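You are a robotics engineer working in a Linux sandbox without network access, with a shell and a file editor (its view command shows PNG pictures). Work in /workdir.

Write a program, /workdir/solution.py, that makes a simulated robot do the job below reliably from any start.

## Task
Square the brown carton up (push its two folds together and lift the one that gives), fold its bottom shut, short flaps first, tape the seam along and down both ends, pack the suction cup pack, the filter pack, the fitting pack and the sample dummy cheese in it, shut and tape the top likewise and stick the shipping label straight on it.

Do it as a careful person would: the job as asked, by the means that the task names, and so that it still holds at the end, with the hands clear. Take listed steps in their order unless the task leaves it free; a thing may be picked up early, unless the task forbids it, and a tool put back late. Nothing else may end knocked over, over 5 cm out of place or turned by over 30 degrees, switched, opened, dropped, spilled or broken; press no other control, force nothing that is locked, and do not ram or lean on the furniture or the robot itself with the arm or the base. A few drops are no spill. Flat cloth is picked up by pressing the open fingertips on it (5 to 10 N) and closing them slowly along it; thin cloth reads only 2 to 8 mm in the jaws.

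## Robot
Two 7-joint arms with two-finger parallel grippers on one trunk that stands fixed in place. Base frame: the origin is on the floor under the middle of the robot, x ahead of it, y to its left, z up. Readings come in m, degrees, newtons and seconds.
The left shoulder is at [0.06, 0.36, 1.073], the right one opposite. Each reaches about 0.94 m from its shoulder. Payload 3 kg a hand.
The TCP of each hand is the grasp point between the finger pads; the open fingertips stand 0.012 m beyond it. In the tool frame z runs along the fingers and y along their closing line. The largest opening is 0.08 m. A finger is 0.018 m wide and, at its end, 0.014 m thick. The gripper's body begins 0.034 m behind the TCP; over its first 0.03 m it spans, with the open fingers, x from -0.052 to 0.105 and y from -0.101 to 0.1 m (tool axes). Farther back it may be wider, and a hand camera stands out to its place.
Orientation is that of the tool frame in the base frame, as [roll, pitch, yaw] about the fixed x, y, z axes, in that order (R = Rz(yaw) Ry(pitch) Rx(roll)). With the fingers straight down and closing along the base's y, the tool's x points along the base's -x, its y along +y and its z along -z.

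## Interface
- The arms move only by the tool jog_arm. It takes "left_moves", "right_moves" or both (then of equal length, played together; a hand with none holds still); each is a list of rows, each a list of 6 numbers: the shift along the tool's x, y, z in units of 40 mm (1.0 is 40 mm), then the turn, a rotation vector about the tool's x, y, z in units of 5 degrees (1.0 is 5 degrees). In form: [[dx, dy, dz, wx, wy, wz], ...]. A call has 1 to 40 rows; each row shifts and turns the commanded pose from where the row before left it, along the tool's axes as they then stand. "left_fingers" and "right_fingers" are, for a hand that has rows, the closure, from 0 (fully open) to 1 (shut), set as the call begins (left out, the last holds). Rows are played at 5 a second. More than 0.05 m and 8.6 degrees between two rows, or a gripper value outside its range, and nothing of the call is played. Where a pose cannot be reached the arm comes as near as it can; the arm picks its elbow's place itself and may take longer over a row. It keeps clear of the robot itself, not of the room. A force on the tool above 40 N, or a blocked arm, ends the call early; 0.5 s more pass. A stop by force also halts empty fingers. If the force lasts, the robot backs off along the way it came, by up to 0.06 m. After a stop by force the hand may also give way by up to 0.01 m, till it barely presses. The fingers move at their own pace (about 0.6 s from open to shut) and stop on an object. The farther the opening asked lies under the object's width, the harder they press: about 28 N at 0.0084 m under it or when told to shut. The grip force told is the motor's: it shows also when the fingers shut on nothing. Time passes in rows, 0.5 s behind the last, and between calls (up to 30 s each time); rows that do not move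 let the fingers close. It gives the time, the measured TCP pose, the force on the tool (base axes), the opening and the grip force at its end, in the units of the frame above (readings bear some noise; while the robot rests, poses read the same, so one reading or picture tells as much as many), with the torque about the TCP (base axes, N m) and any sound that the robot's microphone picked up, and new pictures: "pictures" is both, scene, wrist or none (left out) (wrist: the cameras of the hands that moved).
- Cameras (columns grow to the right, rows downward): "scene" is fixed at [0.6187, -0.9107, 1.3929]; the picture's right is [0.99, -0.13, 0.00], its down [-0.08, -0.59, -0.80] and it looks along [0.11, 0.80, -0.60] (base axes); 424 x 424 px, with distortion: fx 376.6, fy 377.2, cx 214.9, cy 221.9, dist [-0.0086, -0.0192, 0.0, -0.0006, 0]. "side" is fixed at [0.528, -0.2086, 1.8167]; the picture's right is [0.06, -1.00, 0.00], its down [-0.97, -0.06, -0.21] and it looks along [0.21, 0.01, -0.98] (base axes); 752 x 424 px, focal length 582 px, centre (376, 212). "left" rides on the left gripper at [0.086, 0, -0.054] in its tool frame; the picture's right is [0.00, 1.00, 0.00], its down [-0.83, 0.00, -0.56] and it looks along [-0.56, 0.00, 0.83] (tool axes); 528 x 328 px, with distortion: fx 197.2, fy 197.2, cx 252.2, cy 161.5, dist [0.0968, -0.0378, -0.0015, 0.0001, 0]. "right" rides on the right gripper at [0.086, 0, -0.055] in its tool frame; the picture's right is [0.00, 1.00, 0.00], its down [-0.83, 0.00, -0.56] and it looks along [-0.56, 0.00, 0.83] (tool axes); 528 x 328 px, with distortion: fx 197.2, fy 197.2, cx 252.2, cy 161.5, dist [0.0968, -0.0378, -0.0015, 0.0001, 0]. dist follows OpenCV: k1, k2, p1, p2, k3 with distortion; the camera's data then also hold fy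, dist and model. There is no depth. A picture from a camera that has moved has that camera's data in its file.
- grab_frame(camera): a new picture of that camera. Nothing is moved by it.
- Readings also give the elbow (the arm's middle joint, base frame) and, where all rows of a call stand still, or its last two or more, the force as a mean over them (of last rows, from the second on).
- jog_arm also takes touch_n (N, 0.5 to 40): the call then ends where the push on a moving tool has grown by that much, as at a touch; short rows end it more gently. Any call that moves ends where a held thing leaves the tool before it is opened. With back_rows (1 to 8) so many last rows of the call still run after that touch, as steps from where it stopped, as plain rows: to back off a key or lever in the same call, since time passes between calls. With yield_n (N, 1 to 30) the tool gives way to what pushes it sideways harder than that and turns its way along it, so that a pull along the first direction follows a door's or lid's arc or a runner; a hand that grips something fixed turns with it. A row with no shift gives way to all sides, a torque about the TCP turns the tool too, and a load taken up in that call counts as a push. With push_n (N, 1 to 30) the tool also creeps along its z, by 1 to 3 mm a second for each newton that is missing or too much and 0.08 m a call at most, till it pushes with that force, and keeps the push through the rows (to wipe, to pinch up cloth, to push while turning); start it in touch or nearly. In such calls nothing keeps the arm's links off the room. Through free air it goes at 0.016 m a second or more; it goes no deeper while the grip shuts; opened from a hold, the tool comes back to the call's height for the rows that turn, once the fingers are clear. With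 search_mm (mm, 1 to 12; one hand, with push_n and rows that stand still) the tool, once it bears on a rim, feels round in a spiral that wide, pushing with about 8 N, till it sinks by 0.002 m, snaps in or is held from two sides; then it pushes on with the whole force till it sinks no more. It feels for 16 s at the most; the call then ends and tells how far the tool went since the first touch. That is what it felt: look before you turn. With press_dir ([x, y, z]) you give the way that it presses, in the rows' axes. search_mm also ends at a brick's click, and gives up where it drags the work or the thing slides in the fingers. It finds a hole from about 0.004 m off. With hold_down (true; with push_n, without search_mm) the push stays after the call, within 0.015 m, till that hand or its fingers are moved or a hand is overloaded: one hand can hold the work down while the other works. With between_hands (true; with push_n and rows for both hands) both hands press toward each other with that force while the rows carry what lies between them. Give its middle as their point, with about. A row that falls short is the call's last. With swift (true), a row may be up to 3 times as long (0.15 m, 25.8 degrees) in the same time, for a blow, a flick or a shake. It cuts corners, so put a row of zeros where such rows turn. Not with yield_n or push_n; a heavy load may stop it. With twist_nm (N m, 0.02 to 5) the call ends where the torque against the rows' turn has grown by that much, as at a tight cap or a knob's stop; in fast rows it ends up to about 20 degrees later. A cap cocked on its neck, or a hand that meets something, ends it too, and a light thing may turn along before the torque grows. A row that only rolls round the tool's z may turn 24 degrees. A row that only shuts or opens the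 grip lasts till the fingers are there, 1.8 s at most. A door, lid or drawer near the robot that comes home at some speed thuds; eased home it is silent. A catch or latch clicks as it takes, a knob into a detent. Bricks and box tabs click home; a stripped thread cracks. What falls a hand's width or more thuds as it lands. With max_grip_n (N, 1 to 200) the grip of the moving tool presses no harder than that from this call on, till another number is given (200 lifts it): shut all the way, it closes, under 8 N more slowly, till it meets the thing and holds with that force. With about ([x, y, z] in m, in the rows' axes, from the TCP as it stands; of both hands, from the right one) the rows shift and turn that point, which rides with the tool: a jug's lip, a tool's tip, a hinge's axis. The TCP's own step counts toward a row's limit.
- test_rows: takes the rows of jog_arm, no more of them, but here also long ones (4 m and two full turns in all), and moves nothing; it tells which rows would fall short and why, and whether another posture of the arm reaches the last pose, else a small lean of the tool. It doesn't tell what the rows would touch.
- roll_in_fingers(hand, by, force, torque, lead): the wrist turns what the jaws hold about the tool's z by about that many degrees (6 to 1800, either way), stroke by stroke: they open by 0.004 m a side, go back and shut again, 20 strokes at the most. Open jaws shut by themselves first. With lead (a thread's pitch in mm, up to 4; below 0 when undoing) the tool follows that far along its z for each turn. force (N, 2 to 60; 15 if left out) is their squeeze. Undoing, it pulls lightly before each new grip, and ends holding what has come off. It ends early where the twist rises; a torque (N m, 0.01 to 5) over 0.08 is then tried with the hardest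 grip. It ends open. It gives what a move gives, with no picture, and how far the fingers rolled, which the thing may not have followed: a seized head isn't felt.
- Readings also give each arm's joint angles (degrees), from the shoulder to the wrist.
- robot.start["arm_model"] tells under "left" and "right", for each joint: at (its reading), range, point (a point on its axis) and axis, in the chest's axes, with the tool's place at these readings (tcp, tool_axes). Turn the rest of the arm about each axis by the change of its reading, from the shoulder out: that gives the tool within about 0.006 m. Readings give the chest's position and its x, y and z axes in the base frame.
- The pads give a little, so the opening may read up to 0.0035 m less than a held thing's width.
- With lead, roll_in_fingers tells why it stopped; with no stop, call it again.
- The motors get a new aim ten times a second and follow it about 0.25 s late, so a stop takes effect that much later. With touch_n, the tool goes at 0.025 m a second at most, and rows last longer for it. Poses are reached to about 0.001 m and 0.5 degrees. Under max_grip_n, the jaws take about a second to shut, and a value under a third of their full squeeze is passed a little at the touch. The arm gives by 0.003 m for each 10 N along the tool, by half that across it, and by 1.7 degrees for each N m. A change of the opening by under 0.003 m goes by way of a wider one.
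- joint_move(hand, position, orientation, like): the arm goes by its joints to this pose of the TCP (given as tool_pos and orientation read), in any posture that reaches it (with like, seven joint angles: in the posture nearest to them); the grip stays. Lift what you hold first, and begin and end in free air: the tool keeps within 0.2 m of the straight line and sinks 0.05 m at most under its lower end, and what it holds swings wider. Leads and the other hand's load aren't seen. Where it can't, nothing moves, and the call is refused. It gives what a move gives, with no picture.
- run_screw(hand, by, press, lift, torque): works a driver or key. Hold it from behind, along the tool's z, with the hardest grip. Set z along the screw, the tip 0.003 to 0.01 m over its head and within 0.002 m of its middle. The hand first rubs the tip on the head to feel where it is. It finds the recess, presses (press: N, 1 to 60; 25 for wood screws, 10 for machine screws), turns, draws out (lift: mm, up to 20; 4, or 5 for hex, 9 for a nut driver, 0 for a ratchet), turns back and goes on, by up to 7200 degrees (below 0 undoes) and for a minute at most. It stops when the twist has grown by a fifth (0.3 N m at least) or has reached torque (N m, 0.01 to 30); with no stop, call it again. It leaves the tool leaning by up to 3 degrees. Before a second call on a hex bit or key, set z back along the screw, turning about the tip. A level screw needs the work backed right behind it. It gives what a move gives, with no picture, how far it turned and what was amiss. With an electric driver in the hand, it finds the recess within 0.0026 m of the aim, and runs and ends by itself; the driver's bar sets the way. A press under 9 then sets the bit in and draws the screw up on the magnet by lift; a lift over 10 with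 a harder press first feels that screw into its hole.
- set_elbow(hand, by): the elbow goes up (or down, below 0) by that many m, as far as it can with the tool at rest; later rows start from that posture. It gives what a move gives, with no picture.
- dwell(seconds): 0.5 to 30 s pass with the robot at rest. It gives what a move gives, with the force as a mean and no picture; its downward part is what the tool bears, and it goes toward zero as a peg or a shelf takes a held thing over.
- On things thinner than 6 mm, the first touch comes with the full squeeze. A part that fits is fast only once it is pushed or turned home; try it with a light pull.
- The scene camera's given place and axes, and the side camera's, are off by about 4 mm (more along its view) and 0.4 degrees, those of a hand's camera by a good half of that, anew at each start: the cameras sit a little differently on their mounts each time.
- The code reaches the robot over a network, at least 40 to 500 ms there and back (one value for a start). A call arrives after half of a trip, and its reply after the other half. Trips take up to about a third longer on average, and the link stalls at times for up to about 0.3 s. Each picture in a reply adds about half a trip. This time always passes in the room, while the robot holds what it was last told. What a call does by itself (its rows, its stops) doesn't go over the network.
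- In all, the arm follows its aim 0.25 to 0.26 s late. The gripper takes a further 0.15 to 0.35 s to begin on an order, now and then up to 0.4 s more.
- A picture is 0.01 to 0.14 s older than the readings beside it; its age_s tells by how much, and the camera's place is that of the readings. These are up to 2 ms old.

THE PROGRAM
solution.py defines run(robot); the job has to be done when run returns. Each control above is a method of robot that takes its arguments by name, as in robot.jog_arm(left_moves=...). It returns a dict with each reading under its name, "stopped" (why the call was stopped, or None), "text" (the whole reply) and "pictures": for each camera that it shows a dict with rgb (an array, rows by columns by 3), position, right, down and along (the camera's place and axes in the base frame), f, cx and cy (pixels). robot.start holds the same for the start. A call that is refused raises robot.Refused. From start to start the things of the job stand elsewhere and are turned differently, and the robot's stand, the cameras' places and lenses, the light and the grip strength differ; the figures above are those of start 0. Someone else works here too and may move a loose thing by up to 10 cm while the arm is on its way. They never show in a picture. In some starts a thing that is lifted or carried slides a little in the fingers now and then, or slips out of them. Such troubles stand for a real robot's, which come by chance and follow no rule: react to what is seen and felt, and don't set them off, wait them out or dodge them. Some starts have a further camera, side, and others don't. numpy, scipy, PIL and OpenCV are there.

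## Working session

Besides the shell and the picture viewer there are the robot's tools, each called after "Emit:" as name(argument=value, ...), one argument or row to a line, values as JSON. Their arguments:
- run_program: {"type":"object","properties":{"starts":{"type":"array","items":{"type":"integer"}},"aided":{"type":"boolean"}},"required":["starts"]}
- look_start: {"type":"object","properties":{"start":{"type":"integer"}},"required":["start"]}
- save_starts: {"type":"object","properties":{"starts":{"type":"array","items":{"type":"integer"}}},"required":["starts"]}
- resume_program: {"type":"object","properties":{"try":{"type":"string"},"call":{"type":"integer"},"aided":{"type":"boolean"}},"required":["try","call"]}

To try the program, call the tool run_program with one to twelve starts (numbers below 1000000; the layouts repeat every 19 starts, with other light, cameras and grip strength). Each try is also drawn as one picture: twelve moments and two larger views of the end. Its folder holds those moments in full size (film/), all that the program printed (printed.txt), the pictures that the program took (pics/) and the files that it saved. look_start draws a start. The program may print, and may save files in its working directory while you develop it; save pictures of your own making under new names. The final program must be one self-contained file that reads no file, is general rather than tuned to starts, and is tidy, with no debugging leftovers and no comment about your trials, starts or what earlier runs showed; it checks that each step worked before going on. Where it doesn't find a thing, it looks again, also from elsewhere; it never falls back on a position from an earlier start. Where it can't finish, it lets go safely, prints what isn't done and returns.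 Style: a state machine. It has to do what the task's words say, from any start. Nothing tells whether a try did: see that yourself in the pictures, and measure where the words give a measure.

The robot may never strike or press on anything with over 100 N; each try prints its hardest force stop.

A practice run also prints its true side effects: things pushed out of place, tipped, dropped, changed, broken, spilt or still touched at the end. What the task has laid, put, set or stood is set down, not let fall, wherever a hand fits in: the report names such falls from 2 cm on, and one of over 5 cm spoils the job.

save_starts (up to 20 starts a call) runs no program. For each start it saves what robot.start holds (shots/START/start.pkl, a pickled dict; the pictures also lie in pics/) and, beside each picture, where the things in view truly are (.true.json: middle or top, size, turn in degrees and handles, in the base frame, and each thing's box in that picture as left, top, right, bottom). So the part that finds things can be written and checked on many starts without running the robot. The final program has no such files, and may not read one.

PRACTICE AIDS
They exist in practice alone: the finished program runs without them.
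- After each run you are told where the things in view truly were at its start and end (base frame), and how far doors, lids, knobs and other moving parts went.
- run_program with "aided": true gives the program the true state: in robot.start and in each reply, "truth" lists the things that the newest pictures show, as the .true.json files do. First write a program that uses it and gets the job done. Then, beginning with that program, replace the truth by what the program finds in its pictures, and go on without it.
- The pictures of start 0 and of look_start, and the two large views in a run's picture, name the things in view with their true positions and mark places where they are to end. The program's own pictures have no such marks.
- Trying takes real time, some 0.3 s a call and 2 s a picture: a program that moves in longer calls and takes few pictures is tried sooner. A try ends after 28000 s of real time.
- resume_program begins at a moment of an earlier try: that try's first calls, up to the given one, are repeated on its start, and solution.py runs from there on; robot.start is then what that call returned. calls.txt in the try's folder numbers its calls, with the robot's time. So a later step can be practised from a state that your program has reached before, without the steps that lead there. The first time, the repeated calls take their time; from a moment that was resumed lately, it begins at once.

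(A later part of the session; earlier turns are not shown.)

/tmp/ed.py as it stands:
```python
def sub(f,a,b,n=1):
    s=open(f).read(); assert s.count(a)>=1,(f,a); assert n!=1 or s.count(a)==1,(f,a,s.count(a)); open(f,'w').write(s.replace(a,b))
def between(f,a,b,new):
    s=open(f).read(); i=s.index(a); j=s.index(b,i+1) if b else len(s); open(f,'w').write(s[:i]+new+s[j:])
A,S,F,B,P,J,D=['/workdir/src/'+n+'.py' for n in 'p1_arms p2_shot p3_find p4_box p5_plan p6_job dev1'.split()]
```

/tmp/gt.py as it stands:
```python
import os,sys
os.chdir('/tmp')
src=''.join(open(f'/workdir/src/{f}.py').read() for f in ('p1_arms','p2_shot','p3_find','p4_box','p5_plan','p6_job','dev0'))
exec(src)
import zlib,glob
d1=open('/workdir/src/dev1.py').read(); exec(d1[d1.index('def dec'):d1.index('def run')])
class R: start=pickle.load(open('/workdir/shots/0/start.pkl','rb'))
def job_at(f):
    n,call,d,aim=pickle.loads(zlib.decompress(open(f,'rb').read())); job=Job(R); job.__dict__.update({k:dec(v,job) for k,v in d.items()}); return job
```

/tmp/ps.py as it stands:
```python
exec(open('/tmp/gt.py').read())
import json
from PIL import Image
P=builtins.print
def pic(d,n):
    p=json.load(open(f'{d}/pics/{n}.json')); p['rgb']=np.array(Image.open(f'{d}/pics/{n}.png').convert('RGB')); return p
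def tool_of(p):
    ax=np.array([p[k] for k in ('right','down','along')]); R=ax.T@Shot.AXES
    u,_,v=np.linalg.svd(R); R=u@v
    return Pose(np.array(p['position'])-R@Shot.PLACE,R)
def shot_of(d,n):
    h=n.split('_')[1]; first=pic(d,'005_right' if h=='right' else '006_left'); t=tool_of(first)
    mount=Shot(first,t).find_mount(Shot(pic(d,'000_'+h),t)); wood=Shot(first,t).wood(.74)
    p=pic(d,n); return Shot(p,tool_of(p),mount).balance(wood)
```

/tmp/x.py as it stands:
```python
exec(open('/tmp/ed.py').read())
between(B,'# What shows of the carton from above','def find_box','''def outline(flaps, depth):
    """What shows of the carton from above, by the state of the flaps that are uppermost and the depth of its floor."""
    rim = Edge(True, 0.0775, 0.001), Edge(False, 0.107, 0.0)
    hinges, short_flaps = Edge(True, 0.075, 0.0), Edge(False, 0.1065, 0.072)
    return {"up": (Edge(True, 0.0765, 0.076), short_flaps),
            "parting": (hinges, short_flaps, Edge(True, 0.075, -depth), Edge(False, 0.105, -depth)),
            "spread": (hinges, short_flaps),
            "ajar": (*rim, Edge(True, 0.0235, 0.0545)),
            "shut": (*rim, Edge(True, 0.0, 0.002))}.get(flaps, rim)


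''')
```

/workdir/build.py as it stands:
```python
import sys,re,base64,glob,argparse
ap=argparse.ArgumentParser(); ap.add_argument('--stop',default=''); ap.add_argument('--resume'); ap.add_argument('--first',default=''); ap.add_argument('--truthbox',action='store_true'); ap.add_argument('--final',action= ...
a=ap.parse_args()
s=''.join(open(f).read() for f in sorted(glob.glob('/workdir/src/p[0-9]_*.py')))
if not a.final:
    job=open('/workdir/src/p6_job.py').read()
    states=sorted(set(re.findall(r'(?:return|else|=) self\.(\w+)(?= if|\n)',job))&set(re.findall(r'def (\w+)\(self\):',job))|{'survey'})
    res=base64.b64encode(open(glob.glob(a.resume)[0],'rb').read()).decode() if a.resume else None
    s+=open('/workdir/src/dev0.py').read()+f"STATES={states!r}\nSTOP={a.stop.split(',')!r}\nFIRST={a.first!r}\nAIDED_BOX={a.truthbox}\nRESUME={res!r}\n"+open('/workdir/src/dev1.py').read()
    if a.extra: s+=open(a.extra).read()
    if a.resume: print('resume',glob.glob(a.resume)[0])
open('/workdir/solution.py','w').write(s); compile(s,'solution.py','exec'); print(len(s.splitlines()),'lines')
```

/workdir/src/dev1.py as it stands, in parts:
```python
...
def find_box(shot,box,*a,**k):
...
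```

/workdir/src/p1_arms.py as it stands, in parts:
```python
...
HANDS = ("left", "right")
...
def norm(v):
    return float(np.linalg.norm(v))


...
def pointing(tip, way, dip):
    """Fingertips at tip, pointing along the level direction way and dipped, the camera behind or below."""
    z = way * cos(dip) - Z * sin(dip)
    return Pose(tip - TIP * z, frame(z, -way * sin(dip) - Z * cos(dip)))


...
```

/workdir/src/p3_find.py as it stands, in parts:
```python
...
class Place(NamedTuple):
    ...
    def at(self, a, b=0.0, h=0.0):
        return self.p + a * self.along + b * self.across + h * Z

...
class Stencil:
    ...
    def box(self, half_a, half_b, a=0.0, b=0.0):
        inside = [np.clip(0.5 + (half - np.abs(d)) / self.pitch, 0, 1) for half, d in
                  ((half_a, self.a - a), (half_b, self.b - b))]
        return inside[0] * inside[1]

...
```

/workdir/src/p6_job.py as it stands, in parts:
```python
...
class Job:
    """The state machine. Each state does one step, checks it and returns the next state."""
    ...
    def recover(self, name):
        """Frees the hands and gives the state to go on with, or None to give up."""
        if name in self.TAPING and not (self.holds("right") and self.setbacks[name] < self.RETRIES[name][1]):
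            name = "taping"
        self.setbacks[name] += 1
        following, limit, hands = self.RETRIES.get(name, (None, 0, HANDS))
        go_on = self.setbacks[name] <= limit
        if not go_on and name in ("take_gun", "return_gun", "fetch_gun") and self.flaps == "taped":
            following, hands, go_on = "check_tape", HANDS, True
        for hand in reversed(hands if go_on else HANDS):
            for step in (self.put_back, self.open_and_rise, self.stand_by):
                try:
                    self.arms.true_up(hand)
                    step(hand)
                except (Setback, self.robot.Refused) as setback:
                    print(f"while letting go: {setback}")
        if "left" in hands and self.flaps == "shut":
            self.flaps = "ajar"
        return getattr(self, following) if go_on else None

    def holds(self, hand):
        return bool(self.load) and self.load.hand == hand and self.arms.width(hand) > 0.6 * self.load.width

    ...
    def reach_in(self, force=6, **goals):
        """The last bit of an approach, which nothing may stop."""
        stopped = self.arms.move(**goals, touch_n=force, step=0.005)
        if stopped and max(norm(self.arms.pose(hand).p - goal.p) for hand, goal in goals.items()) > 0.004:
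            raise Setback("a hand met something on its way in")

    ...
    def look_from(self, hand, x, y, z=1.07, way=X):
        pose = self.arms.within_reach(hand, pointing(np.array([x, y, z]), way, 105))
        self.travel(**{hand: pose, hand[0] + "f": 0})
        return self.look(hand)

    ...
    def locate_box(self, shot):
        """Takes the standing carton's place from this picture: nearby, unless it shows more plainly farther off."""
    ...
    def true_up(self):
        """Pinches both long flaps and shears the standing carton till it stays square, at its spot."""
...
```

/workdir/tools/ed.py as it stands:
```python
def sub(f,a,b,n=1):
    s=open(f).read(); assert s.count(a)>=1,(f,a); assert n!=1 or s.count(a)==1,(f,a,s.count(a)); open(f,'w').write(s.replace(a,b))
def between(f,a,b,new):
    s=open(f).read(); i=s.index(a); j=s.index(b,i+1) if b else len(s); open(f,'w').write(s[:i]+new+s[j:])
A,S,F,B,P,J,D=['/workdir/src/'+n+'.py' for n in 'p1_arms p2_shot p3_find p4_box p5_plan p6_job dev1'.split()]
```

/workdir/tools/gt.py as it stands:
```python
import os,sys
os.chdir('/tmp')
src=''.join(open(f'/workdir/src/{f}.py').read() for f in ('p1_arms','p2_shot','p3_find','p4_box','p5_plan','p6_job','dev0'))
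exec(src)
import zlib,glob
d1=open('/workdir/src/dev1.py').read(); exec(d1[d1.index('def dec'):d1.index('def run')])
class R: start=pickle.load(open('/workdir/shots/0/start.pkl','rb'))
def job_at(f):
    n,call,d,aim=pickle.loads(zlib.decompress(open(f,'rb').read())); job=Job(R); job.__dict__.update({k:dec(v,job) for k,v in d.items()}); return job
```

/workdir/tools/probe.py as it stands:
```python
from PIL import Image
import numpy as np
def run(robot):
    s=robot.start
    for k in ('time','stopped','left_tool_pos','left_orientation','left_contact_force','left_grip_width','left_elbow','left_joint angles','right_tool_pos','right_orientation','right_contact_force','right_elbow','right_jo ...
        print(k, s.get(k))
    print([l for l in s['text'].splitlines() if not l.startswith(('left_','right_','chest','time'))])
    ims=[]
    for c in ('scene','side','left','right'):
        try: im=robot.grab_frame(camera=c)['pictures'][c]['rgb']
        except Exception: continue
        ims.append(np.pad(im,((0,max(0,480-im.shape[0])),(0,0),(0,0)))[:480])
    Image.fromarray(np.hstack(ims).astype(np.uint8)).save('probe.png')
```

```bash
cd /workdir && sed -i 's/def outline(flaps/def box_edges(flaps/' /tmp/x.py && cat >> /tmp/x.py <<'E'
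sub(B,'def find_box(shot, box, skew, flaps, reach):','def find_box(shot, box, skew, flaps, depth, reach):')
sub(B,'OUTLINES[flaps], round','box_edges(flaps, depth), round')
sub(J,'''        near, far = (find_box(shot, self.box, self.skew, self.flaps, reach)
                     for reach in (0.03 if self.flaps == "up" else 0.018, 0.11))
''','''        flaps = "taped" if self.tape_on_seam else self.flaps
        depth = self.RIM[self.upright] - (self.FLOOR if self.upright else 0.002)
        near, far = (find_box(shot, self.box, self.skew, flaps, depth, reach)
                     for reach in (0.03 if flaps == "up" else 0.018, 0.11))
''')
sub(J,'''            shot = self.look_from("right", *self.box.at(0, aside, above), way)
            if self.locate_box(shot):
                return shot
''','''            old, shot = self.box, self.look_from("right", *self.box.at(0, aside, above), way)
            if self.locate_box(shot):
                if norm(self.box.p - old.p) > 0.04:
                    shot = self.look_from("right", *self.box.at(0, 0, above), way)
                    self.locate_box(shot)
                return shot
''')
sub(J,'''        self.box, self.skew, self.flaps, self.upright = None, 0.0, "up", False
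''','''        self.box, self.skew, self.flaps, self.upright, self.tape_on_seam = None, 0.0, "up", False, False
''')
sub(J,'''        self.reach_in(left=left[0], right=right[0], force=8)
''','''        self.reach_in(left=left[0], right=right[0], force=8)
        self.flaps = "parting"
''')
sub(J,'''(0.06, 12), (0.038, 12)])
''','''(0.06, 12), (0.038, 12)])
        self.tape_on_seam = True
''')
sub(J,'''        for end in (-1, 1):
            view = pointing(self.box.at(0.095''','''        self.tape_on_seam = max(contrasts) > 0.2
        for end in (-1, 1):
            view = pointing(self.box.at(0.095''')
sub(J,'self.flaps, self.skew, self.upright = "up", 0.0, True','self.flaps, self.skew, self.upright, self.tape_on_seam = "up", 0.0, True, False')
E
python3 - < /tmp/x.py; awk 'length>120' src/p*.py; ls runs/088_start216/state_*spread* runs/088_start215/state_*check*; cat > /tmp/ex.py <<'E'

_run0=Job.run
def _run1(self):
    self.arms.true_up(*HANDS); exec(PATCH); _run0(self)
Job.run=_run1
E
(cat /tmp/ex.py; echo "PATCH='self.flaps=\"parting\"'") > /tmp/ex2.py; python3 build.py --resume 'runs/088_start216/state_*_spread_flaps.pkl' --first see_again --extra /tmp/ex2.py --stop pack_top
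```

```text
runs/088_start215/state_167_check_tape.pkl
runs/088_start216/state_070_spread_flaps.pkl
resume runs/088_start216/state_070_spread_flaps.pkl
2523 lines
```

Emit:
resume_program(
  try="082_start216",
  call=68,
)

```text
start 216: the program ran to its end; ended at 484 s after 113 calls; force stops 0; side effects: none; picture: runs/092_start216/film.png
truly, at the start (base frame, m): brown carton middle [0.704, -0.207, 0.742], turned -58.0 degrees; suction cup pack middle [0.599, 0.212, 0.758], turned 96.0 degrees; brown carton inside top [0.668, -0.229, 0.818], turned -58.0 degrees; filter pack middle [0.658, -0.037, 0.76], turned 18.0 degrees; fitting pack middle [0.664, 0.085, 0.754], turned -16.0 degrees; sample dummy cheese middle [0.765, 0.033, 0.758], turned 11.0 degrees; shipping label middle [0.894, 0.159, 0.815], turned -115.0 degrees; brown carton left bottom flap middle [0.618, -0.225, 0.748], turned to 0.0 degrees (shut 90.0, open 0.0); brown carton front bottom flap middle [0.631, -0.253, 0.742], turned to 0.0 degrees (shut 90.0, open 0.0); brown carton left wall middle [0.688, -0.181, 0.748], turned to 2.0 degrees (shut 90.0, open 0.0); brown carton back bottom flap middle [0.711, -0.379, 0.751], turned to 0.0 degrees (shut 90.0, open 0.0); brown carton left top flap middle [0.757, -0.137, 0.748], turned to 0.0 degrees (shut 90.0, open 0.0); brown carton right bottom flap middle [0.73, -0.403, 0.744], turned to -0.0 degrees (shut 90.0, open 0.0); brown carton back wall middle [0.784, -0.333, 0.751], turned to 178.0 degrees (shut 90.0, open 0.0); brown carton front top flap middle [0.777, -0.16, 0.742], turned to 0.0 degrees (shut 90.0, open 0.0)
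truly, at the end (base frame, m): brown carton middle [0.697, -0.285, 0.79], turned 179.0 degrees; suction cup pack middle [0.599, 0.212, 0.758], turned 96.0 degrees; filter pack middle [0.626, 0.02, 0.76], turned 16.0 degrees; fitting pack middle [0.664, 0.085, 0.754], turned -16.0 degrees; shipping label middle [0.894, 0.159, 0.815], turned -115.0 degrees; brown carton back top flap middle [0.695, -0.101, 0.86], turned to -54.4 degrees (shut 90.0, open 0.0); brown carton front top flap middle [0.697, -0.317, 0.86], turned to -54.9 degrees (shut 90.0, open 0.0); brown carton back wall middle [0.695, -0.132, 0.79], turned to 91.6 degrees (shut 90.0, open 0.0); brown carton right top flap middle [0.589, -0.207, 0.872], turned to -0.0 degrees (shut 90.0, open 0.0); brown carton left top flap middle [0.803, -0.21, 0.872], turned to 0.0 degrees (shut 90.0, open 0.0); brown carton back bottom flap middle [0.695, -0.17, 0.742], turned to 90.1 degrees (shut 90.0, open 0.0); brown carton front bottom flap middle [0.698, -0.247, 0.742], turned to 90.1 degrees (shut 90.0, open 0.0); brown carton right wall middle [0.589, -0.207, 0.79], turned to 88.4 degrees (shut 90.0, open 0.0); brown carton left wall middle [0.803, -0.21, 0.79], turned to 88.4 degrees (shut 90.0, open 0.0); brown carton right bottom flap middle [0.627, -0.207, 0.746], turned to 89.8 degrees (shut 90.0, open 0.0); brown carton left bottom flap middle [0.765, -0.21, 0.746], turned to 89.8 degrees (shut 90.0, open 0.0)
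truly, parts that move: brown carton left bottom flap turns from 90 (shut) to 0 (open) degrees: 0 at the start, -1.5 to 109.2 on the way, 89.8 at the end; brown carton front bottom flap turns from 90 (shut) to 0 (open) degrees: 0 at the start, -105.9 to 90.3 on the way, 90.1 at the end; brown carton left wall turns from 90 (shut) to 0 (open) degrees: 2 at the start, 2 to 91.4 on the way, 88.4 at the end; brown carton back bottom flap turns from 90 (shut) to 0 (open) degrees: 0 at the start, -114.5 to 90.3 on the way, 90.1 at the end; brown carton left top flap turns from 90 (shut) to 0 (open) degrees: 0 at the start, 0 to 0 on the way, 0 at the end; brown carton right bottom flap turns from 90 (shut) to 0 (open) degrees: -0 at the start, -1.3 to 110.5 on the way, 89.8 at the end; brown carton back wall turns from 90 (shut) to 0 (open) degrees: 178 at the start, 88.6 to 178 on the way, 91.6 at the end; brown carton front top flap turns from 90 (shut) to 0 (open) degrees: 0 at the start, -109.1 to 17.9 on the way, -54.9 at the end
Not done: pack the suction cup pack; pack the filter pack; pack the fitting pack; pack the sample dummy cheese; shut and tape its top; stick the label on
```

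```bash
cd /workdir && grep -n "box \[\|STATE" runs/092_start216/log.txt | head -12; (cat /tmp/ex.py; echo "PATCH='pass'") > /tmp/ex2.py; python3 build.py --resume 'runs/088_start215/state_*_check_tape.pkl' --extra /tmp/ex2.py --stop turn_over
```

```text
1:STATE see_again call 70 t=202 16:06:24 LF 0.1
4:    box [ 0.6894 -0.2142  0.912 ] yaw 1.1 skew 0.6 score 0.28 parting 0.16999999999999998 0.018
5:    box [ 0.678  -0.1346  0.912 ] yaw -2.2 skew 0.6 score 0.50 parting 0.16999999999999998 0.11
8:    box [ 0.6774 -0.136   0.912 ] yaw -3.3 skew 0.6 score 0.55 parting 0.16999999999999998 0.018
9:    box [ 0.677  -0.1366  0.912 ] yaw -3.2 skew 0.6 score 0.55 parting 0.16999999999999998 0.11
10:STATE spread_flaps call 74 t=209 16:06:29 LF 0.9
15:STATE fold_short_flaps call 78 t=223 16:06:34 LF 0.0
28:STATE fold_left_flap call 90 t=256 16:06:47 LF -0.2
35:STATE fold_right_flap call 96 t=274 16:06:56 LF 12.0
40:STATE hold_flaps call 100 t=286 16:07:02 LF -1.4
45:STATE see_seam call 104 t=296 16:07:08 LF 15.1
48:    box [ 0.6778 -0.1394  0.912 ] yaw -2.5 skew 0.6 score 0.58 shut 0.16999999999999998 0.018
resume runs/088_start215/state_167_check_tape.pkl
2523 lines
```

Emit:
resume_program(
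  try="082_start215",
  call=160,
)

```text
start 215: the program ran to its end; ended at 584 s after 87 calls; force stops 0; side effects: none; picture: runs/093_start215/film.png
truly, at the start (base frame, m): brown carton middle [0.665, -0.257, 0.742], turned -95.0 degrees; suction cup pack middle [0.634, -0.067, 0.758], turned 103.0 degrees; brown carton inside top [0.623, -0.254, 0.818], turned -95.0 degrees; filter pack middle [0.664, 0.062, 0.76], turned -31.0 degrees; fitting pack middle [0.847, 0.071, 0.754], turned 32.0 degrees; sample dummy cheese middle [0.689, 0.159, 0.758], turned 175.0 degrees; shipping label middle [0.824, -0.052, 0.815], turned -95.0 degrees; brown carton left bottom flap middle [0.585, -0.22, 0.748], turned to 0.0 degrees (shut 90.0, open 0.0); brown carton front bottom flap middle [0.579, -0.25, 0.742], turned to 0.0 degrees (shut 90.0, open 0.0); brown carton back bottom flap middle [0.566, -0.399, 0.751], turned to 0.0 degrees (shut 90.0, open 0.0); brown carton left wall middle [0.668, -0.227, 0.748], turned to 2.0 degrees (shut 90.0, open 0.0); brown carton back wall middle [0.653, -0.407, 0.751], turned to 178.0 degrees (shut 90.0, open 0.0); brown carton left top flap middle [0.75, -0.234, 0.748], turned to 0.0 degrees (shut 90.0, open 0.0); brown carton front top flap middle [0.751, -0.265, 0.742], turned to 0.0 degrees (shut 90.0, open 0.0); brown carton back top flap middle [0.739, -0.414, 0.751], turned to 0.0 degrees (shut 90.0, open 0.0)
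truly, at the end (base frame, m): brown carton middle [0.691, -0.326, 0.864], turned 1.0 degrees; suction cup pack middle [0.59, 0.0, 0.758], turned 111.0 degrees; brown carton inside top [0.689, -0.249, 0.906], turned 1.0 degrees; filter pack middle [0.664, 0.062, 0.76], turned -31.0 degrees; fitting pack middle [0.821, 0.113, 0.754], turned 32.0 degrees; sample dummy cheese middle [0.689, 0.159, 0.758], turned 175.0 degrees; shipping label middle [0.824, -0.052, 0.815], turned -95.0 degrees; brown carton right bottom flap middle [0.761, -0.247, 0.908], turned to 89.9 degrees (shut 90.0, open 0.0); brown carton back bottom flap middle [0.695, -0.211, 0.912], turned to 90.2 degrees (shut 90.0, open 0.0); brown carton front bottom flap middle [0.69, -0.288, 0.912], turned to 90.1 degrees (shut 90.0, open 0.0); brown carton right wall middle [0.799, -0.247, 0.864], turned to 87.7 degrees (shut 90.0, open 0.0); brown carton left bottom flap middle [0.624, -0.252, 0.908], turned to 89.9 degrees (shut 90.0, open 0.0); brown carton back wall middle [0.694, -0.172, 0.864], turned to 92.3 degrees (shut 90.0, open 0.0); brown carton right top flap middle [0.799, -0.248, 0.782], turned to -0.0 degrees (shut 90.0, open 0.0); brown carton left wall middle [0.585, -0.251, 0.864], turned to 87.7 degrees (shut 90.0, open 0.0); brown carton back top flap middle [0.694, -0.173, 0.778], turned to 1.3 degrees (shut 90.0, open 0.0)
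truly, parts that move: brown carton left bottom flap turns from 90 (shut) to 0 (open) degrees: 0 at the start, 0 to 90 on the way, 89.9 at the end; brown carton front bottom flap turns from 90 (shut) to 0 (open) degrees: 0 at the start, 0 to 90.2 on the way, 90.1 at the end; brown carton back bottom flap turns from 90 (shut) to 0 (open) degrees: 0 at the start, 0 to 90.3 on the way, 90.2 at the end; brown carton left wall turns from 90 (shut) to 0 (open) degrees: 2 at the start, 2 to 87.8 on the way, 87.7 at the end; brown carton back wall turns from 90 (shut) to 0 (open) degrees: 178 at the start, 92.2 to 178 on the way, 92.3 at the end; brown carton left top flap turns from 90 (shut) to 0 (open) degrees: 0 at the start, 0 to 0 on the way, 0 at the end; brown carton front top flap turns from 90 (shut) to 0 (open) degrees: 0 at the start, 0 to 2.2 on the way, 1.1 at the end; brown carton back top flap turns from 90 (shut) to 0 (open) degrees: 0 at the start, -0.1 to 1.3 on the way, 1.3 at the end
check_tape: tape is missing from the seam or from an end
Not done: pack the suction cup pack; pack the filter pack; pack the fitting pack; pack the sample dummy cheese; shut and tape its top; stick the label on
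```

```bash
cd /workdir && grep "tape cover" runs/093_start215/log.txt; awk '/STATE tape_far_half/,/STATE return_gun/' runs/093_start215/log.txt | sed 's/ q\[[^]]*\]//g' | cut -c1-130
```

```text
    tape cover [0.62 0.64 0.68 0.68 0.66 0.63 0.6  0.57 0.53 0.52 0.53]
    tape cover [-0.    0.01  0.01]
    tape cover [0.6  0.66 0.72]
    tape cover [0.62 0.65 0.68 0.69 0.67 0.62 0.59 0.56 0.54 0.53 0.52]
    tape cover [0.86 0.81 0.81]
    tape cover [0.6  0.71 0.73]
STATE tape_far_half call 203 t=477 16:10:41 LF 15.3
    rollerplace 0.1205 -0.0481
# 204 roll_on_end:1960 t=478 R[0.825 -0.250 1.075] F[2.9 -0.5 -3.9] w0.0222 g21
# 205 roll_on_end:1960 t=480 R[0.822 -0.250 1.075] F[3.5 0.5 -4.2] w0.0221 g21
# 206 roll_on_end:1960 t=481 R[0.819 -0.250 1.076] F[4.3 -0.8 -3.8] w0.0223 g21
# 207 roll_on_end:1960 t=483 R[0.816 -0.250 1.076] F[3.2 -0.2 -4.2] w0.0225 g20
# 208 roll_on_end:1960 t=484 R[0.812 -0.250 1.086] F[4.0 -0.8 -4.1] w0.0230 g21 >>heard: rip
# 209 roll_on_end:1960 t=486 R[0.809 -0.250 1.097] F[3.3 -0.2 -4.7] w0.0232 g21 >>heard: rip
# 210 roll_on_end:1960 t=488 R[0.805 -0.250 1.108] F[4.1 -0.7 -4.1] w0.0236 g21
# 211 roll_on_end:1960 t=490 R[0.803 -0.249 1.118] F[4.2 0.4 -4.8] w0.0240 g21 >>heard: rip
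# 212 tape_far_half:1984 t=491 R[0.813 -0.249 1.116] F[0.0 -0.4 -3.9] w0.0220 g21
# 213 tape_far_half:1987 t=494 R[0.780 -0.250 1.144] F[0.3 -0.1 -3.3] w0.0220 g21
# 214 roller_touch:1919 t=496 R[0.780 -0.250 1.141] F[0.5 -0.2 -4.0] w0.0220 g21 >>heard: rip STOP touch
    rollerplace 0.0988 0.0179
# 215 roll:1967 t=497 R[0.786 -0.250 1.140] F[0.7 0.4 0.1] w0.0220 g21
# 216 roll:1967 t=499 R[0.765 -0.250 1.141] F[1.0 0.7 3.2] w0.0220 g21
# 217 roll:1967 t=501 R[0.740 -0.252 1.140] F[1.3 0.6 4.5] w0.0220 g21 >>heard: rip
# 218 roll:1967 t=502 R[0.719 -0.252 1.141] F[1.4 0.1 4.7] w0.0220 g21 >>heard: rip
STATE shift_hold call 218 t=502 16:11:01 LF 14.1
# 219 shift_hold:1999 t=507 L[0.690 -0.137 0.965] F[0.3 0.6 1.4] w0.0563 g0
# 220 shift_hold:2002 t=508 L[0.691 -0.185 0.933] F[0.0 0.8 0.0] w0.0563 g0
# 221 shift_hold:2003 t=510 L[0.690 -0.186 0.929] F[-3.9 1.3 14.2] w0.0562 g0
STATE tape_near_half call 221 t=510 16:11:10 LF 14.2
# 222 roll:1967 t=513 R[0.673 -0.253 1.138] F[1.5 -0.5 3.3] w0.0220 g21 >>heard: rip
# 223 roll:1967 t=516 R[0.610 -0.255 1.130] F[0.3 -0.8 1.2] w0.0220 g21 >>heard: rip
# 224 roll:1967 t=518 R[0.544 -0.255 1.114] F[0.8 0.3 2.3] w0.0220 g21 >>heard: rip, rip
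# 225 roll:1967 t=521 R[0.497 -0.257 1.100] F[0.2 0.4 2.5] w0.0220 g21 >>heard: rip
# 226 roll:1967 t=523 R[0.462 -0.257 1.089] F[0.3 -0.3 0.6] w0.0220 g21 >>heard: rip
# 227 roll:1967 t=525 R[0.444 -0.257 1.081] F[-0.3 0.0 2.9] w0.0222 g21 >>heard: rip
STATE cut_tape call 227 t=525 16:11:22 LF 14.3
# 228 cut_tape:2014 t=528 R[0.420 -0.256 1.060] F[0.3 0.0 -3.9] w0.0219 g21
# 229 roller_touch:1919 t=530 R[0.430 -0.256 1.060] F[0.0 -0.2 -3.4] w0.0225 g21 STOP touch
    rollerplace -0.1194 -0.0141
    rollerplace -0.1194 -0.0141
# 230 roll_on_end:1960 t=531 R[0.432 -0.256 1.060] F[-1.6 -0.5 -4.0] w0.0224 g21
# 231 roll_on_end:1960 t=533 R[0.435 -0.257 1.062] F[-3.0 0.9 -3.1] w0.0226 g21
# 232 roll_on_end:1960 t=534 R[0.435 -0.256 1.053] F[-2.2 0.5 -4.0] w0.0231 g21
# 233 roll_on_end:1960 t=536 R[0.435 -0.256 1.044] F[-2.5 0.1 -4.0] w0.0235 g21
# 234 roll_on_end:1960 t=538 R[0.435 -0.256 1.034] F[-3.6 0.2 -4.8] w0.0242 g21 >>heard: rip
# 235 roll_on_end:1960 t=539 R[0.435 -0.256 1.024] F[-2.7 -0.9 -3.4] w0.0249 g22
# 236 cut_tape:2022 t=541 R[0.444 -0.256 1.034] F[-1.5 0.0 -3.1] w0.0249 g22
# 237 cut_tape:2022 t=542 R[0.456 -0.256 1.043] F[-3.1 0.2 -2.6] w0.0247 g21 >>heard: snap
# 238 cut_tape:2023 t=544 R[0.417 -0.255 1.042] F[-0.3 0.9 -3.7] w0.0238 g21
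# 239 cut_tape:2031 t=547 L[0.688 -0.037 1.040] F[0.3 0.8 0.3] w0.0560 g0 R[0.489 -0.257 1.177] F[-1.2 0.1 -4.1] w0.0222 g21
STATE return_gun call 239 t=547 16:11:38 LF 0.3
```

View /workdir/runs/082_start220/film.png

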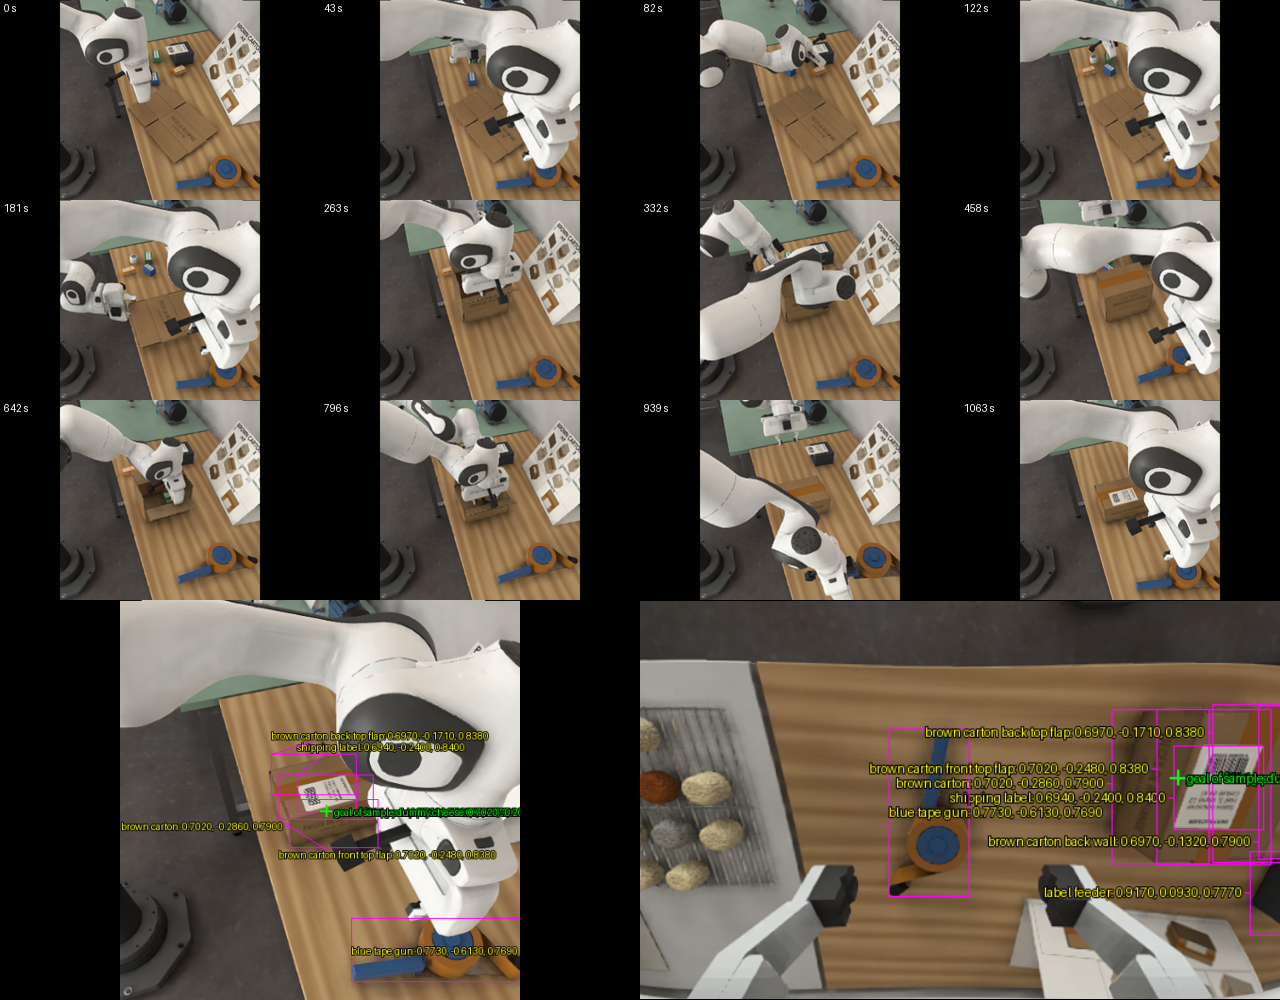

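```bash
cd /workdir && awk '$2>400 && $2<480 {printf "%s:%.1f%s  ", $1, $2-p, ($4=="jog_arm"?"":"("$4")")} {p=$2}' runs/082_start220/calls.txt; cp tools/probe.py solution.py
```

```text
161:4.6  162:1.5  163:2.3  164:2.5  165:2.8  166:3.1  167:2.7  168:2.3  169:1.8  170:3.1  171:1.8  172:1.4  173:1.7  174:1.7  175:1.7  176:1.9  177:1.7  178:1.6  179:1.7  180:1.5  181:3.2  182:8.4  183:2.9  184:0.8  185:1.1  186:0.9  187:1.1  188:0.8  189:1.1  190:0.9  191:1.5  192:0.8  193:0.9  194:1.0  195:0.8  196:2.3  197:5.0(joint_move)  198:2.6  
```

Emit:
resume_program(
  try="082_start220",
  call=183,
)

```text
start 220: the program ran to its end; ended at 459 s after 4 calls; force stops 0; side effects: none; picture: runs/094_start220/film.png
truly, at the start (base frame, m): brown carton middle [0.686, -0.232, 0.742], turned -72.0 degrees; suction cup pack middle [0.782, 0.138, 0.758], turned 78.0 degrees; brown carton inside top [0.646, -0.246, 0.818], turned -72.0 degrees; filter pack middle [0.713, -0.043, 0.76], turned 80.0 degrees; fitting pack middle [0.865, -0.016, 0.754], turned 12.0 degrees; sample dummy cheese middle [0.652, 0.159, 0.758], turned -41.0 degrees; shipping label middle [0.891, 0.094, 0.815], turned -93.0 degrees; brown carton left bottom flap middle [0.599, -0.23, 0.748], turned to 0.0 degrees (shut 90.0, open 0.0); brown carton front bottom flap middle [0.604, -0.26, 0.742], turned to 0.0 degrees (shut 90.0, open 0.0); brown carton back bottom flap middle [0.652, -0.402, 0.751], turned to 0.0 degrees (shut 90.0, open 0.0); brown carton left wall middle [0.677, -0.204, 0.748], turned to 2.0 degrees (shut 90.0, open 0.0); brown carton right bottom flap middle [0.665, -0.429, 0.744], turned to -0.0 degrees (shut 90.0, open 0.0); brown carton back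 wall middle [0.734, -0.375, 0.751], turned to 178.0 degrees (shut 90.0, open 0.0); brown carton right wall middle [0.743, -0.403, 0.744], turned to 2.0 degrees (shut 90.0, open 0.0); brown carton left top flap middle [0.755, -0.178, 0.748], turned to 0.0 degrees (shut 90.0, open 0.0); brown carton front top flap middle [0.768, -0.205, 0.742], turned to 0.0 degrees (shut 90.0, open 0.0)
truly, at the end (base frame, m): brown carton middle [0.708, -0.282, 0.864], turned 2.0 degrees; suction cup pack middle [0.733, 0.137, 0.758], turned 78.0 degrees; brown carton inside top [0.705, -0.206, 0.906], turned 2.0 degrees; filter pack middle [0.708, 0.035, 0.76], turned 118.0 degrees; fitting pack middle [0.599, 0.071, 0.754], turned 7.0 degrees; shipping label middle [0.891, 0.094, 0.815], turned -93.0 degrees; brown carton back bottom flap middle [0.709, -0.167, 0.912], turned to 90.2 degrees (shut 90.0, open 0.0); brown carton back wall middle [0.708, -0.129, 0.864], turned to 92.3 degrees (shut 90.0, open 0.0); brown carton right bottom flap middle [0.777, -0.202, 0.908], turned to 89.9 degrees (shut 90.0, open 0.0); brown carton left bottom flap middle [0.639, -0.21, 0.908], turned to 89.9 degrees (shut 90.0, open 0.0); brown carton front bottom flap middle [0.707, -0.244, 0.912], turned to 90.2 degrees (shut 90.0, open 0.0); brown carton right wall middle [0.815, -0.201, 0.864], turned to 87.7 degrees (shut 90.0, open 0.0); brown carton back top flap middle [0.708, -0.13, 0.778], turned to 1.8 degrees (shut 90.0, open 0.0); brown carton left wall middle [0.601, -0.21, 0.864], turned to 87.7 degrees (shut 90.0, open 0.0); blue tape gun middle [0.787, -0.564, 0.769], turned 1.0 degrees; brown carton right top flap middle [0.815, -0.202, 0.782], turned to -0.0 degrees (shut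 90.0, open 0.0)
truly, parts that move: brown carton left bottom flap turns from 90 (shut) to 0 (open) degrees: 0 at the start, -4.1 to 111.4 on the way, 89.9 at the end; brown carton front bottom flap turns from 90 (shut) to 0 (open) degrees: 0 at the start, -108.2 to 90.3 on the way, 90.2 at the end; brown carton back bottom flap turns from 90 (shut) to 0 (open) degrees: 0 at the start, -108.7 to 90.3 on the way, 90.2 at the end; brown carton left wall turns from 90 (shut) to 0 (open) degrees: 2 at the start, 2 to 134.2 on the way, 87.7 at the end; brown carton right bottom flap turns from 90 (shut) to 0 (open) degrees: -0 at the start, -2.8 to 111.6 on the way, 89.9 at the end; brown carton back wall turns from 90 (shut) to 0 (open) degrees: 178 at the start, 45.8 to 178 on the way, 92.3 at the end; brown carton right wall turns from 90 (shut) to 0 (open) degrees: 2 at the start, 2 to 134.2 on the way, 87.7 at the end; brown carton left top flap turns from 90 (shut) to 0 (open) degrees: 0 at the start, 0 to 0 on the way, 0 at the end
time 457.9
stopped None
left_tool_pos [0.7048, 0.0013, 1.0389]
left_orientation [-180.0, 35.0, 91.3]
left_contact_force [0.5, 0.9, 0.3]
left_grip_width 0.0563
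left_elbow [0.2891, 0.3205, 1.3053]
left_joint angles [-0.4, 31.7, 29.7, 90.2, 22.2, 48.2, -78.2]
right_tool_pos [0.7185, -0.6155, 1.0474]
right_orientation [-179.3, -11.4, 178.9]
right_contact_force [-0.3, -0.6, -0.2]
right_elbow [0.366, -0.353, 1.1821]
right_joint angles [-163.4, -68.4, 94.6, 58.6, 60.8, 105.4, -43.2]
right_grip_width 0.0799
['right hand out of reach, approached as far as the arm can: row 11 (row 11: joint 1 at its end (1 is at the shoulder); short by 0.002 m and 4.0 degrees)', "right joints allow a turn about the tool's z of: [160.0, -160.0]"]
```

```bash
cd /workdir && cat > /tmp/x.py <<'E'
exec(open('/tmp/ed.py').read())
sub(J,'''        go_on = self.setbacks[name] <= limit
''','''        go_on = self.setbacks[name] <= limit
        if name == "return_gun" and not self.holds("right"):
            hands = ["right"]
''')
E
python3 - < /tmp/x.py
python3 build.py
```

```text
2519 lines
```

Emit:
run_program(
  starts=[223,224,225,226,227,228,229,230,231,232,233,234],
)

```text
start 223: the program ran to its end; ended at 949 s after 398 calls; force stops 0; side effects: none; picture: runs/095_start223/film.png
truly, at the start (base frame, m): brown carton middle [0.771, -0.292, 0.742], turned -80.0 degrees; suction cup pack middle [0.606, 0.098, 0.758], turned 118.0 degrees; brown carton inside top [0.73, -0.299, 0.818], turned -80.0 degrees; filter pack middle [0.666, -0.034, 0.76], turned 58.0 degrees; fitting pack middle [0.809, -0.08, 0.754], turned -12.0 degrees; sample dummy cheese middle [0.725, 0.052, 0.758], turned 159.0 degrees; shipping label middle [0.916, 0.072, 0.815], turned -99.0 degrees; brown carton front bottom flap middle [0.686, -0.307, 0.742], turned to 0.0 degrees (shut 90.0, open 0.0); brown carton back bottom flap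 middle [0.713, -0.454, 0.751], turned to 0.0 degrees (shut 90.0, open 0.0); brown carton left bottom flap middle [0.685, -0.277, 0.748], turned to 0.0 degrees (shut 90.0, open 0.0); brown carton right bottom flap middle [0.722, -0.483, 0.744], turned to -0.0 degrees (shut 90.0, open 0.0); brown carton back wall middle [0.798, -0.439, 0.751], turned to 178.0 degrees (shut 90.0, open 0.0); brown carton left wall middle [0.766, -0.262, 0.748], turned to 2.0 degrees (shut 90.0, open 0.0); brown carton right wall middle [0.803, -0.469, 0.744], turned to 2.0 degrees (shut 90.0, open 0.0); brown carton left top flap middle [0.847, -0.247, 0.748], turned to 0.0 degrees (shut 90.0, open 0.0); brown carton front top flap middle [0.856, -0.276, 0.742], turned to 0.0 degrees (shut 90.0, open 0.0)
truly, at the end (base frame, m): brown carton middle [0.702, -0.287, 0.79], turned -180.0 degrees; suction cup pack middle [0.746, -0.209, 0.765], turned 0.0 degrees; brown carton inside top [0.701, -0.21, 0.748], turned -180.0 degrees; filter pack middle [0.663, -0.209, 0.767], turned 1.0 degrees; fitting pack middle [0.658, -0.208, 0.801], turned -180.0 degrees; sample dummy cheese middle [0.736, -0.21, 0.801], turned -140.0 degrees; shipping label middle [0.691, -0.24, 0.84], turned -90.0 degrees; blue tape gun middle [0.852, -0.646, 0.769], turned -8.0 degrees; brown carton back top flap middle [0.695, -0.171, 0.838], turned to 90.0 degrees (shut 90.0, open 0.0); brown carton back wall middle [0.695, -0.133, 0.79], turned to 92.4 degrees (shut 90.0, open 0.0); brown carton front top flap middle [0.701, -0.248, 0.838], turned to 90.1 degrees (shut 90.0, open 0.0); label feeder middle [0.942, 0.068, 0.777], turned -99.0 degrees
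truly, parts that move: brown carton front bottom flap turns from 90 (shut) to 0 (open) degrees: 0 at the start, -109.6 to 90.3 on the way, 90 at the end; brown carton back bottom flap turns from 90 (shut) to 0 (open) degrees: 0 at the start, -108 to 90.3 on the way, 90 at the end; brown carton left bottom flap turns from 90 (shut) to 0 (open) degrees: 0 at the start, -5.1 to 107 on the way, 89.7 at the end; brown carton right bottom flap turns from 90 (shut) to 0 (open) degrees: -0 at the start, -0.9 to 113.7 on the way, 89.7 at the end; brown carton back wall turns from 90 (shut) to 0 (open) degrees: 178 at the start, 45 to 178 on the way, 92.4 at the end; brown carton left wall turns from 90 (shut) to 0 (open) degrees: 2 at the start, 2 to 135 on the way, 87.6 at the end; brown carton right wall turns from 90 (shut) to 0 (open) degrees: 2 at the start, 2 to 135 on the way, 87.6 at the end; brown carton left top flap turns from 90 (shut) to 0 (open) degrees: 0 at the start, 0 to 98.3 on the way, 89.8 at the end
pack: a hand met something on its way in
The job is done.

start 224: the program ran to its end; ended at 889 s after 373 calls; force stops 0; side effects: none; picture: runs/095_start224/film.png
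truly, at the start (base frame, m): brown carton middle [0.764, -0.224, 0.742], turned -88.0 degrees; suction cup pack middle [0.646, -0.058, 0.758], turned 93.0 degrees; brown carton inside top [0.722, -0.226, 0.818], turned -88.0 degrees; filter pack middle [0.608, 0.171, 0.76], turned -109.0 degrees; fitting pack middle [0.691, 0.106, 0.754], turned -179.0 degrees; sample dummy cheese middle [0.827, 0.176, 0.758], turned -112.0 degrees; shipping label middle [0.902, 0.055, 0.815], turned -105.0 degrees; brown carton back bottom flap middle [0.683, -0.378, 0.751], turned to 0.0 degrees (shut 90.0, open 0.0); brown carton front bottom flap middle [0.677, -0.228, 0.742], turned to 0.0 degrees (shut 90.0, open 0.0); brown carton left bottom flap middle [0.68, -0.198, 0.748], turned to 0.0 degrees (shut 90.0, open 0.0); brown carton back wall middle [0.77, -0.374, 0.751], turned to 178.0 degrees (shut 90.0, open 0.0); brown carton left wall middle [0.762, -0.194, 0.748], turned to 2.0 degrees (shut 90.0, open 0.0); brown carton back top flap middle [0.856, -0.371, 0.751], turned to 0.0 degrees (shut 90.0, open 0.0); brown carton front top flap middle [0.85, -0.221, 0.742], turned to 0.0 degrees (shut 90.0, open 0.0); brown carton left top flap middle [0.845, -0.191, 0.748], turned to 0.0 degrees (shut 90.0, open 0.0); blue tape gun middle [0.796, -0.562, 0.769], turned -1.0 degrees
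truly, at the end (base frame, m): brown carton middle [0.704, -0.288, 0.79], turned 179.0 degrees; suction cup pack middle [0.749, -0.21, 0.765], turned 180.0 degrees; brown carton inside top [0.705, -0.211, 0.748], turned 179.0 degrees; filter pack middle [0.663, -0.21, 0.767], turned 0.0 degrees; fitting pack middle [0.66, -0.212, 0.801], turned -1.0 degrees; sample dummy cheese middle [0.741, -0.211, 0.801], turned -150.0 degrees; shipping label middle [0.693, -0.239, 0.84], turned -92.0 degrees; blue tape gun middle [0.793, -0.564, 0.769], turned -1.0 degrees; label feeder middle [0.927, 0.048, 0.777], turned -105.0 degrees; brown carton front top flap middle [0.704, -0.25, 0.838], turned to 90.1 degrees (shut 90.0, open 0.0); brown carton back top flap middle [0.699, -0.173, 0.838], turned to 90.1 degrees (shut 90.0, open 0.0); brown carton back wall middle [0.699, -0.134, 0.79], turned to 92.5 degrees (shut 90.0, open 0.0)
truly, parts that move: brown carton back bottom flap turns from 90 (shut) to 0 (open) degrees: 0 at the start, -109.3 to 90.3 on the way, 90 at the end; brown carton front bottom flap turns from 90 (shut) to 0 (open) degrees: 0 at the start, -107.7 to 90.3 on the way, 90 at the end; brown carton left bottom flap turns from 90 (shut) to 0 (open) degrees: 0 at the start, -4.8 to 107.7 on the way, 89.7 at the end; brown carton back wall turns from 90 (shut) to 0 (open) degrees: 178 at the start, 45 to 178 on the way, 92.5 at the end; brown carton left wall turns from 90 (shut) to 0 (open) degrees: 2 at the start, 2 to 135 on the way, 87.5 at the end; brown carton back top flap turns from 90 (shut) to 0 (open) degrees: 0 at the start, -108.6 to 90.3 on the way, 90.1 at the end; brown carton front top flap turns from 90 (shut) to 0 (open) degrees: 0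 at the start, -108.7 to 90.3 on the way, 90.1 at the end; brown carton left top flap turns from 90 (shut) to 0 (open) degrees: 0 at the start, 0 to 96 on the way, 89.8 at the end
The job is done.

start 225: the program ran to its end; ended at 1057 s after 430 calls; force stops 0; side effects: none; picture: runs/095_start225/film.png
truly, at the start (base frame, m): brown carton middle [0.738, -0.223, 0.742], turned -118.0 degrees; suction cup pack middle [0.696, 0.247, 0.758], turned -66.0 degrees; brown carton inside top [0.7, -0.203, 0.818], turned -118.0 degrees; filter pack middle [0.811, -0.056, 0.76], turned -48.0 degrees; fitting pack middle [0.693, -0.03, 0.754], turned 65.0 degrees; sample dummy cheese middle [0.776, 0.063, 0.758], turned -62.0 degrees; shipping label middle [0.869, 0.128, 0.815], turned -101.0 degrees; brown carton back bottom flap middle [0.592, -0.315, 0.751], turned to 0.0 degrees (shut 90.0, open 0.0); brown carton right bottom flap middle [0.581, -0.344, 0.744], turned to -0.0 degrees (shut 90.0, open 0.0); brown carton back wall middle [0.668, -0.355, 0.751], turned to 178.0 degrees (shut 90.0, open 0.0); brown carton front bottom flap middle [0.661, -0.182, 0.742], turned to 0.0 degrees (shut 90.0, open 0.0); brown carton left bottom flap middle [0.679, -0.158, 0.748], turned to 0.0 degrees (shut 90.0, open 0.0); brown carton back top flap middle [0.745, -0.395, 0.751], turned to 0.0 degrees (shut 90.0, open 0.0); brown carton left wall middle [0.752, -0.196, 0.748], turned to 2.0 degrees (shut 90.0, open 0.0); label feeder middle [0.894, 0.123, 0.777], turned -101.0 degrees; brown carton front top flap middle [0.814, -0.263, 0.742], turned to 0.0 degrees (shut 90.0, open 0.0)
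truly, at the end (base frame, m): brown carton middle [0.701, -0.287, 0.79], turned 178.0 degrees; suction cup pack middle [0.748, -0.211, 0.765], turned 179.0 degrees; brown carton inside top [0.703, -0.21, 0.748], turned 178.0 degrees; filter pack middle [0.662, -0.208, 0.767], turned -2.0 degrees; fitting pack middle [0.655, -0.207, 0.801], turned 177.0 degrees; sample dummy cheese middle [0.74, -0.21, 0.801], turned -102.0 degrees; shipping label middle [0.69, -0.238, 0.84], turned -93.0 degrees; blue tape gun middle [0.747, -0.679, 0.769], turned 23.0 degrees; label feeder middle [0.894, 0.123, 0.777], turned -101.0 degrees; brown carton back top flap middle [0.698, -0.171, 0.838], turned to 90.1 degrees (shut 90.0, open 0.0); brown carton back wall middle [0.7, -0.133, 0.79], turned to 92.6 degrees (shut 90.0, open 0.0); brown carton front top flap middle [0.702, -0.249, 0.838], turned to 90.1 degrees (shut 90.0, open 0.0)
truly, parts that move: brown carton back bottom flap turns from 90 (shut) to 0 (open) degrees: 0 at the start, -106.4 to 90.3 on the way, 90 at the end; brown carton right bottom flap turns from 90 (shut) to 0 (open) degrees: -0 at the start, -1.7 to 108.9 on the way, 89.7 at the end; brown carton back wall turns from 90 (shut) to 0 (open) degrees: 178 at the start, 46 to 178 on the way, 92.6 at the end; brown carton front bottom flap turns from 90 (shut) to 0 (open) degrees: 0 at the start, -109.7 to 90.3 on the way, 90 at the end; brown carton left bottom flap turns from 90 (shut) to 0 (open) degrees: 0 at the start, -4.9 to 107.6 on the way, 89.7 at the end; brown carton back top flap turns from 90 (shut) to 0 (open) degrees: 0 at the start, -107 to 90.3 on the way, 90.1 at the end; brown carton left wall turns from 90 (shut) to 0 (open) degrees: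 2 at the start, 2 to 134 on the way, 87.4 at the end; brown carton front top flap turns from 90 (shut) to 0 (open) degrees: 0 at the start, -108.1 to 90.3 on the way, 90.1 at the end
pack: the right hand's jaws read 0.000 m instead of 0.044 m
The job is done.

start 226: the program ran to its end; ended at 1032 s after 374 calls; force stops 0; side effects: none; picture: runs/095_start226/film.png
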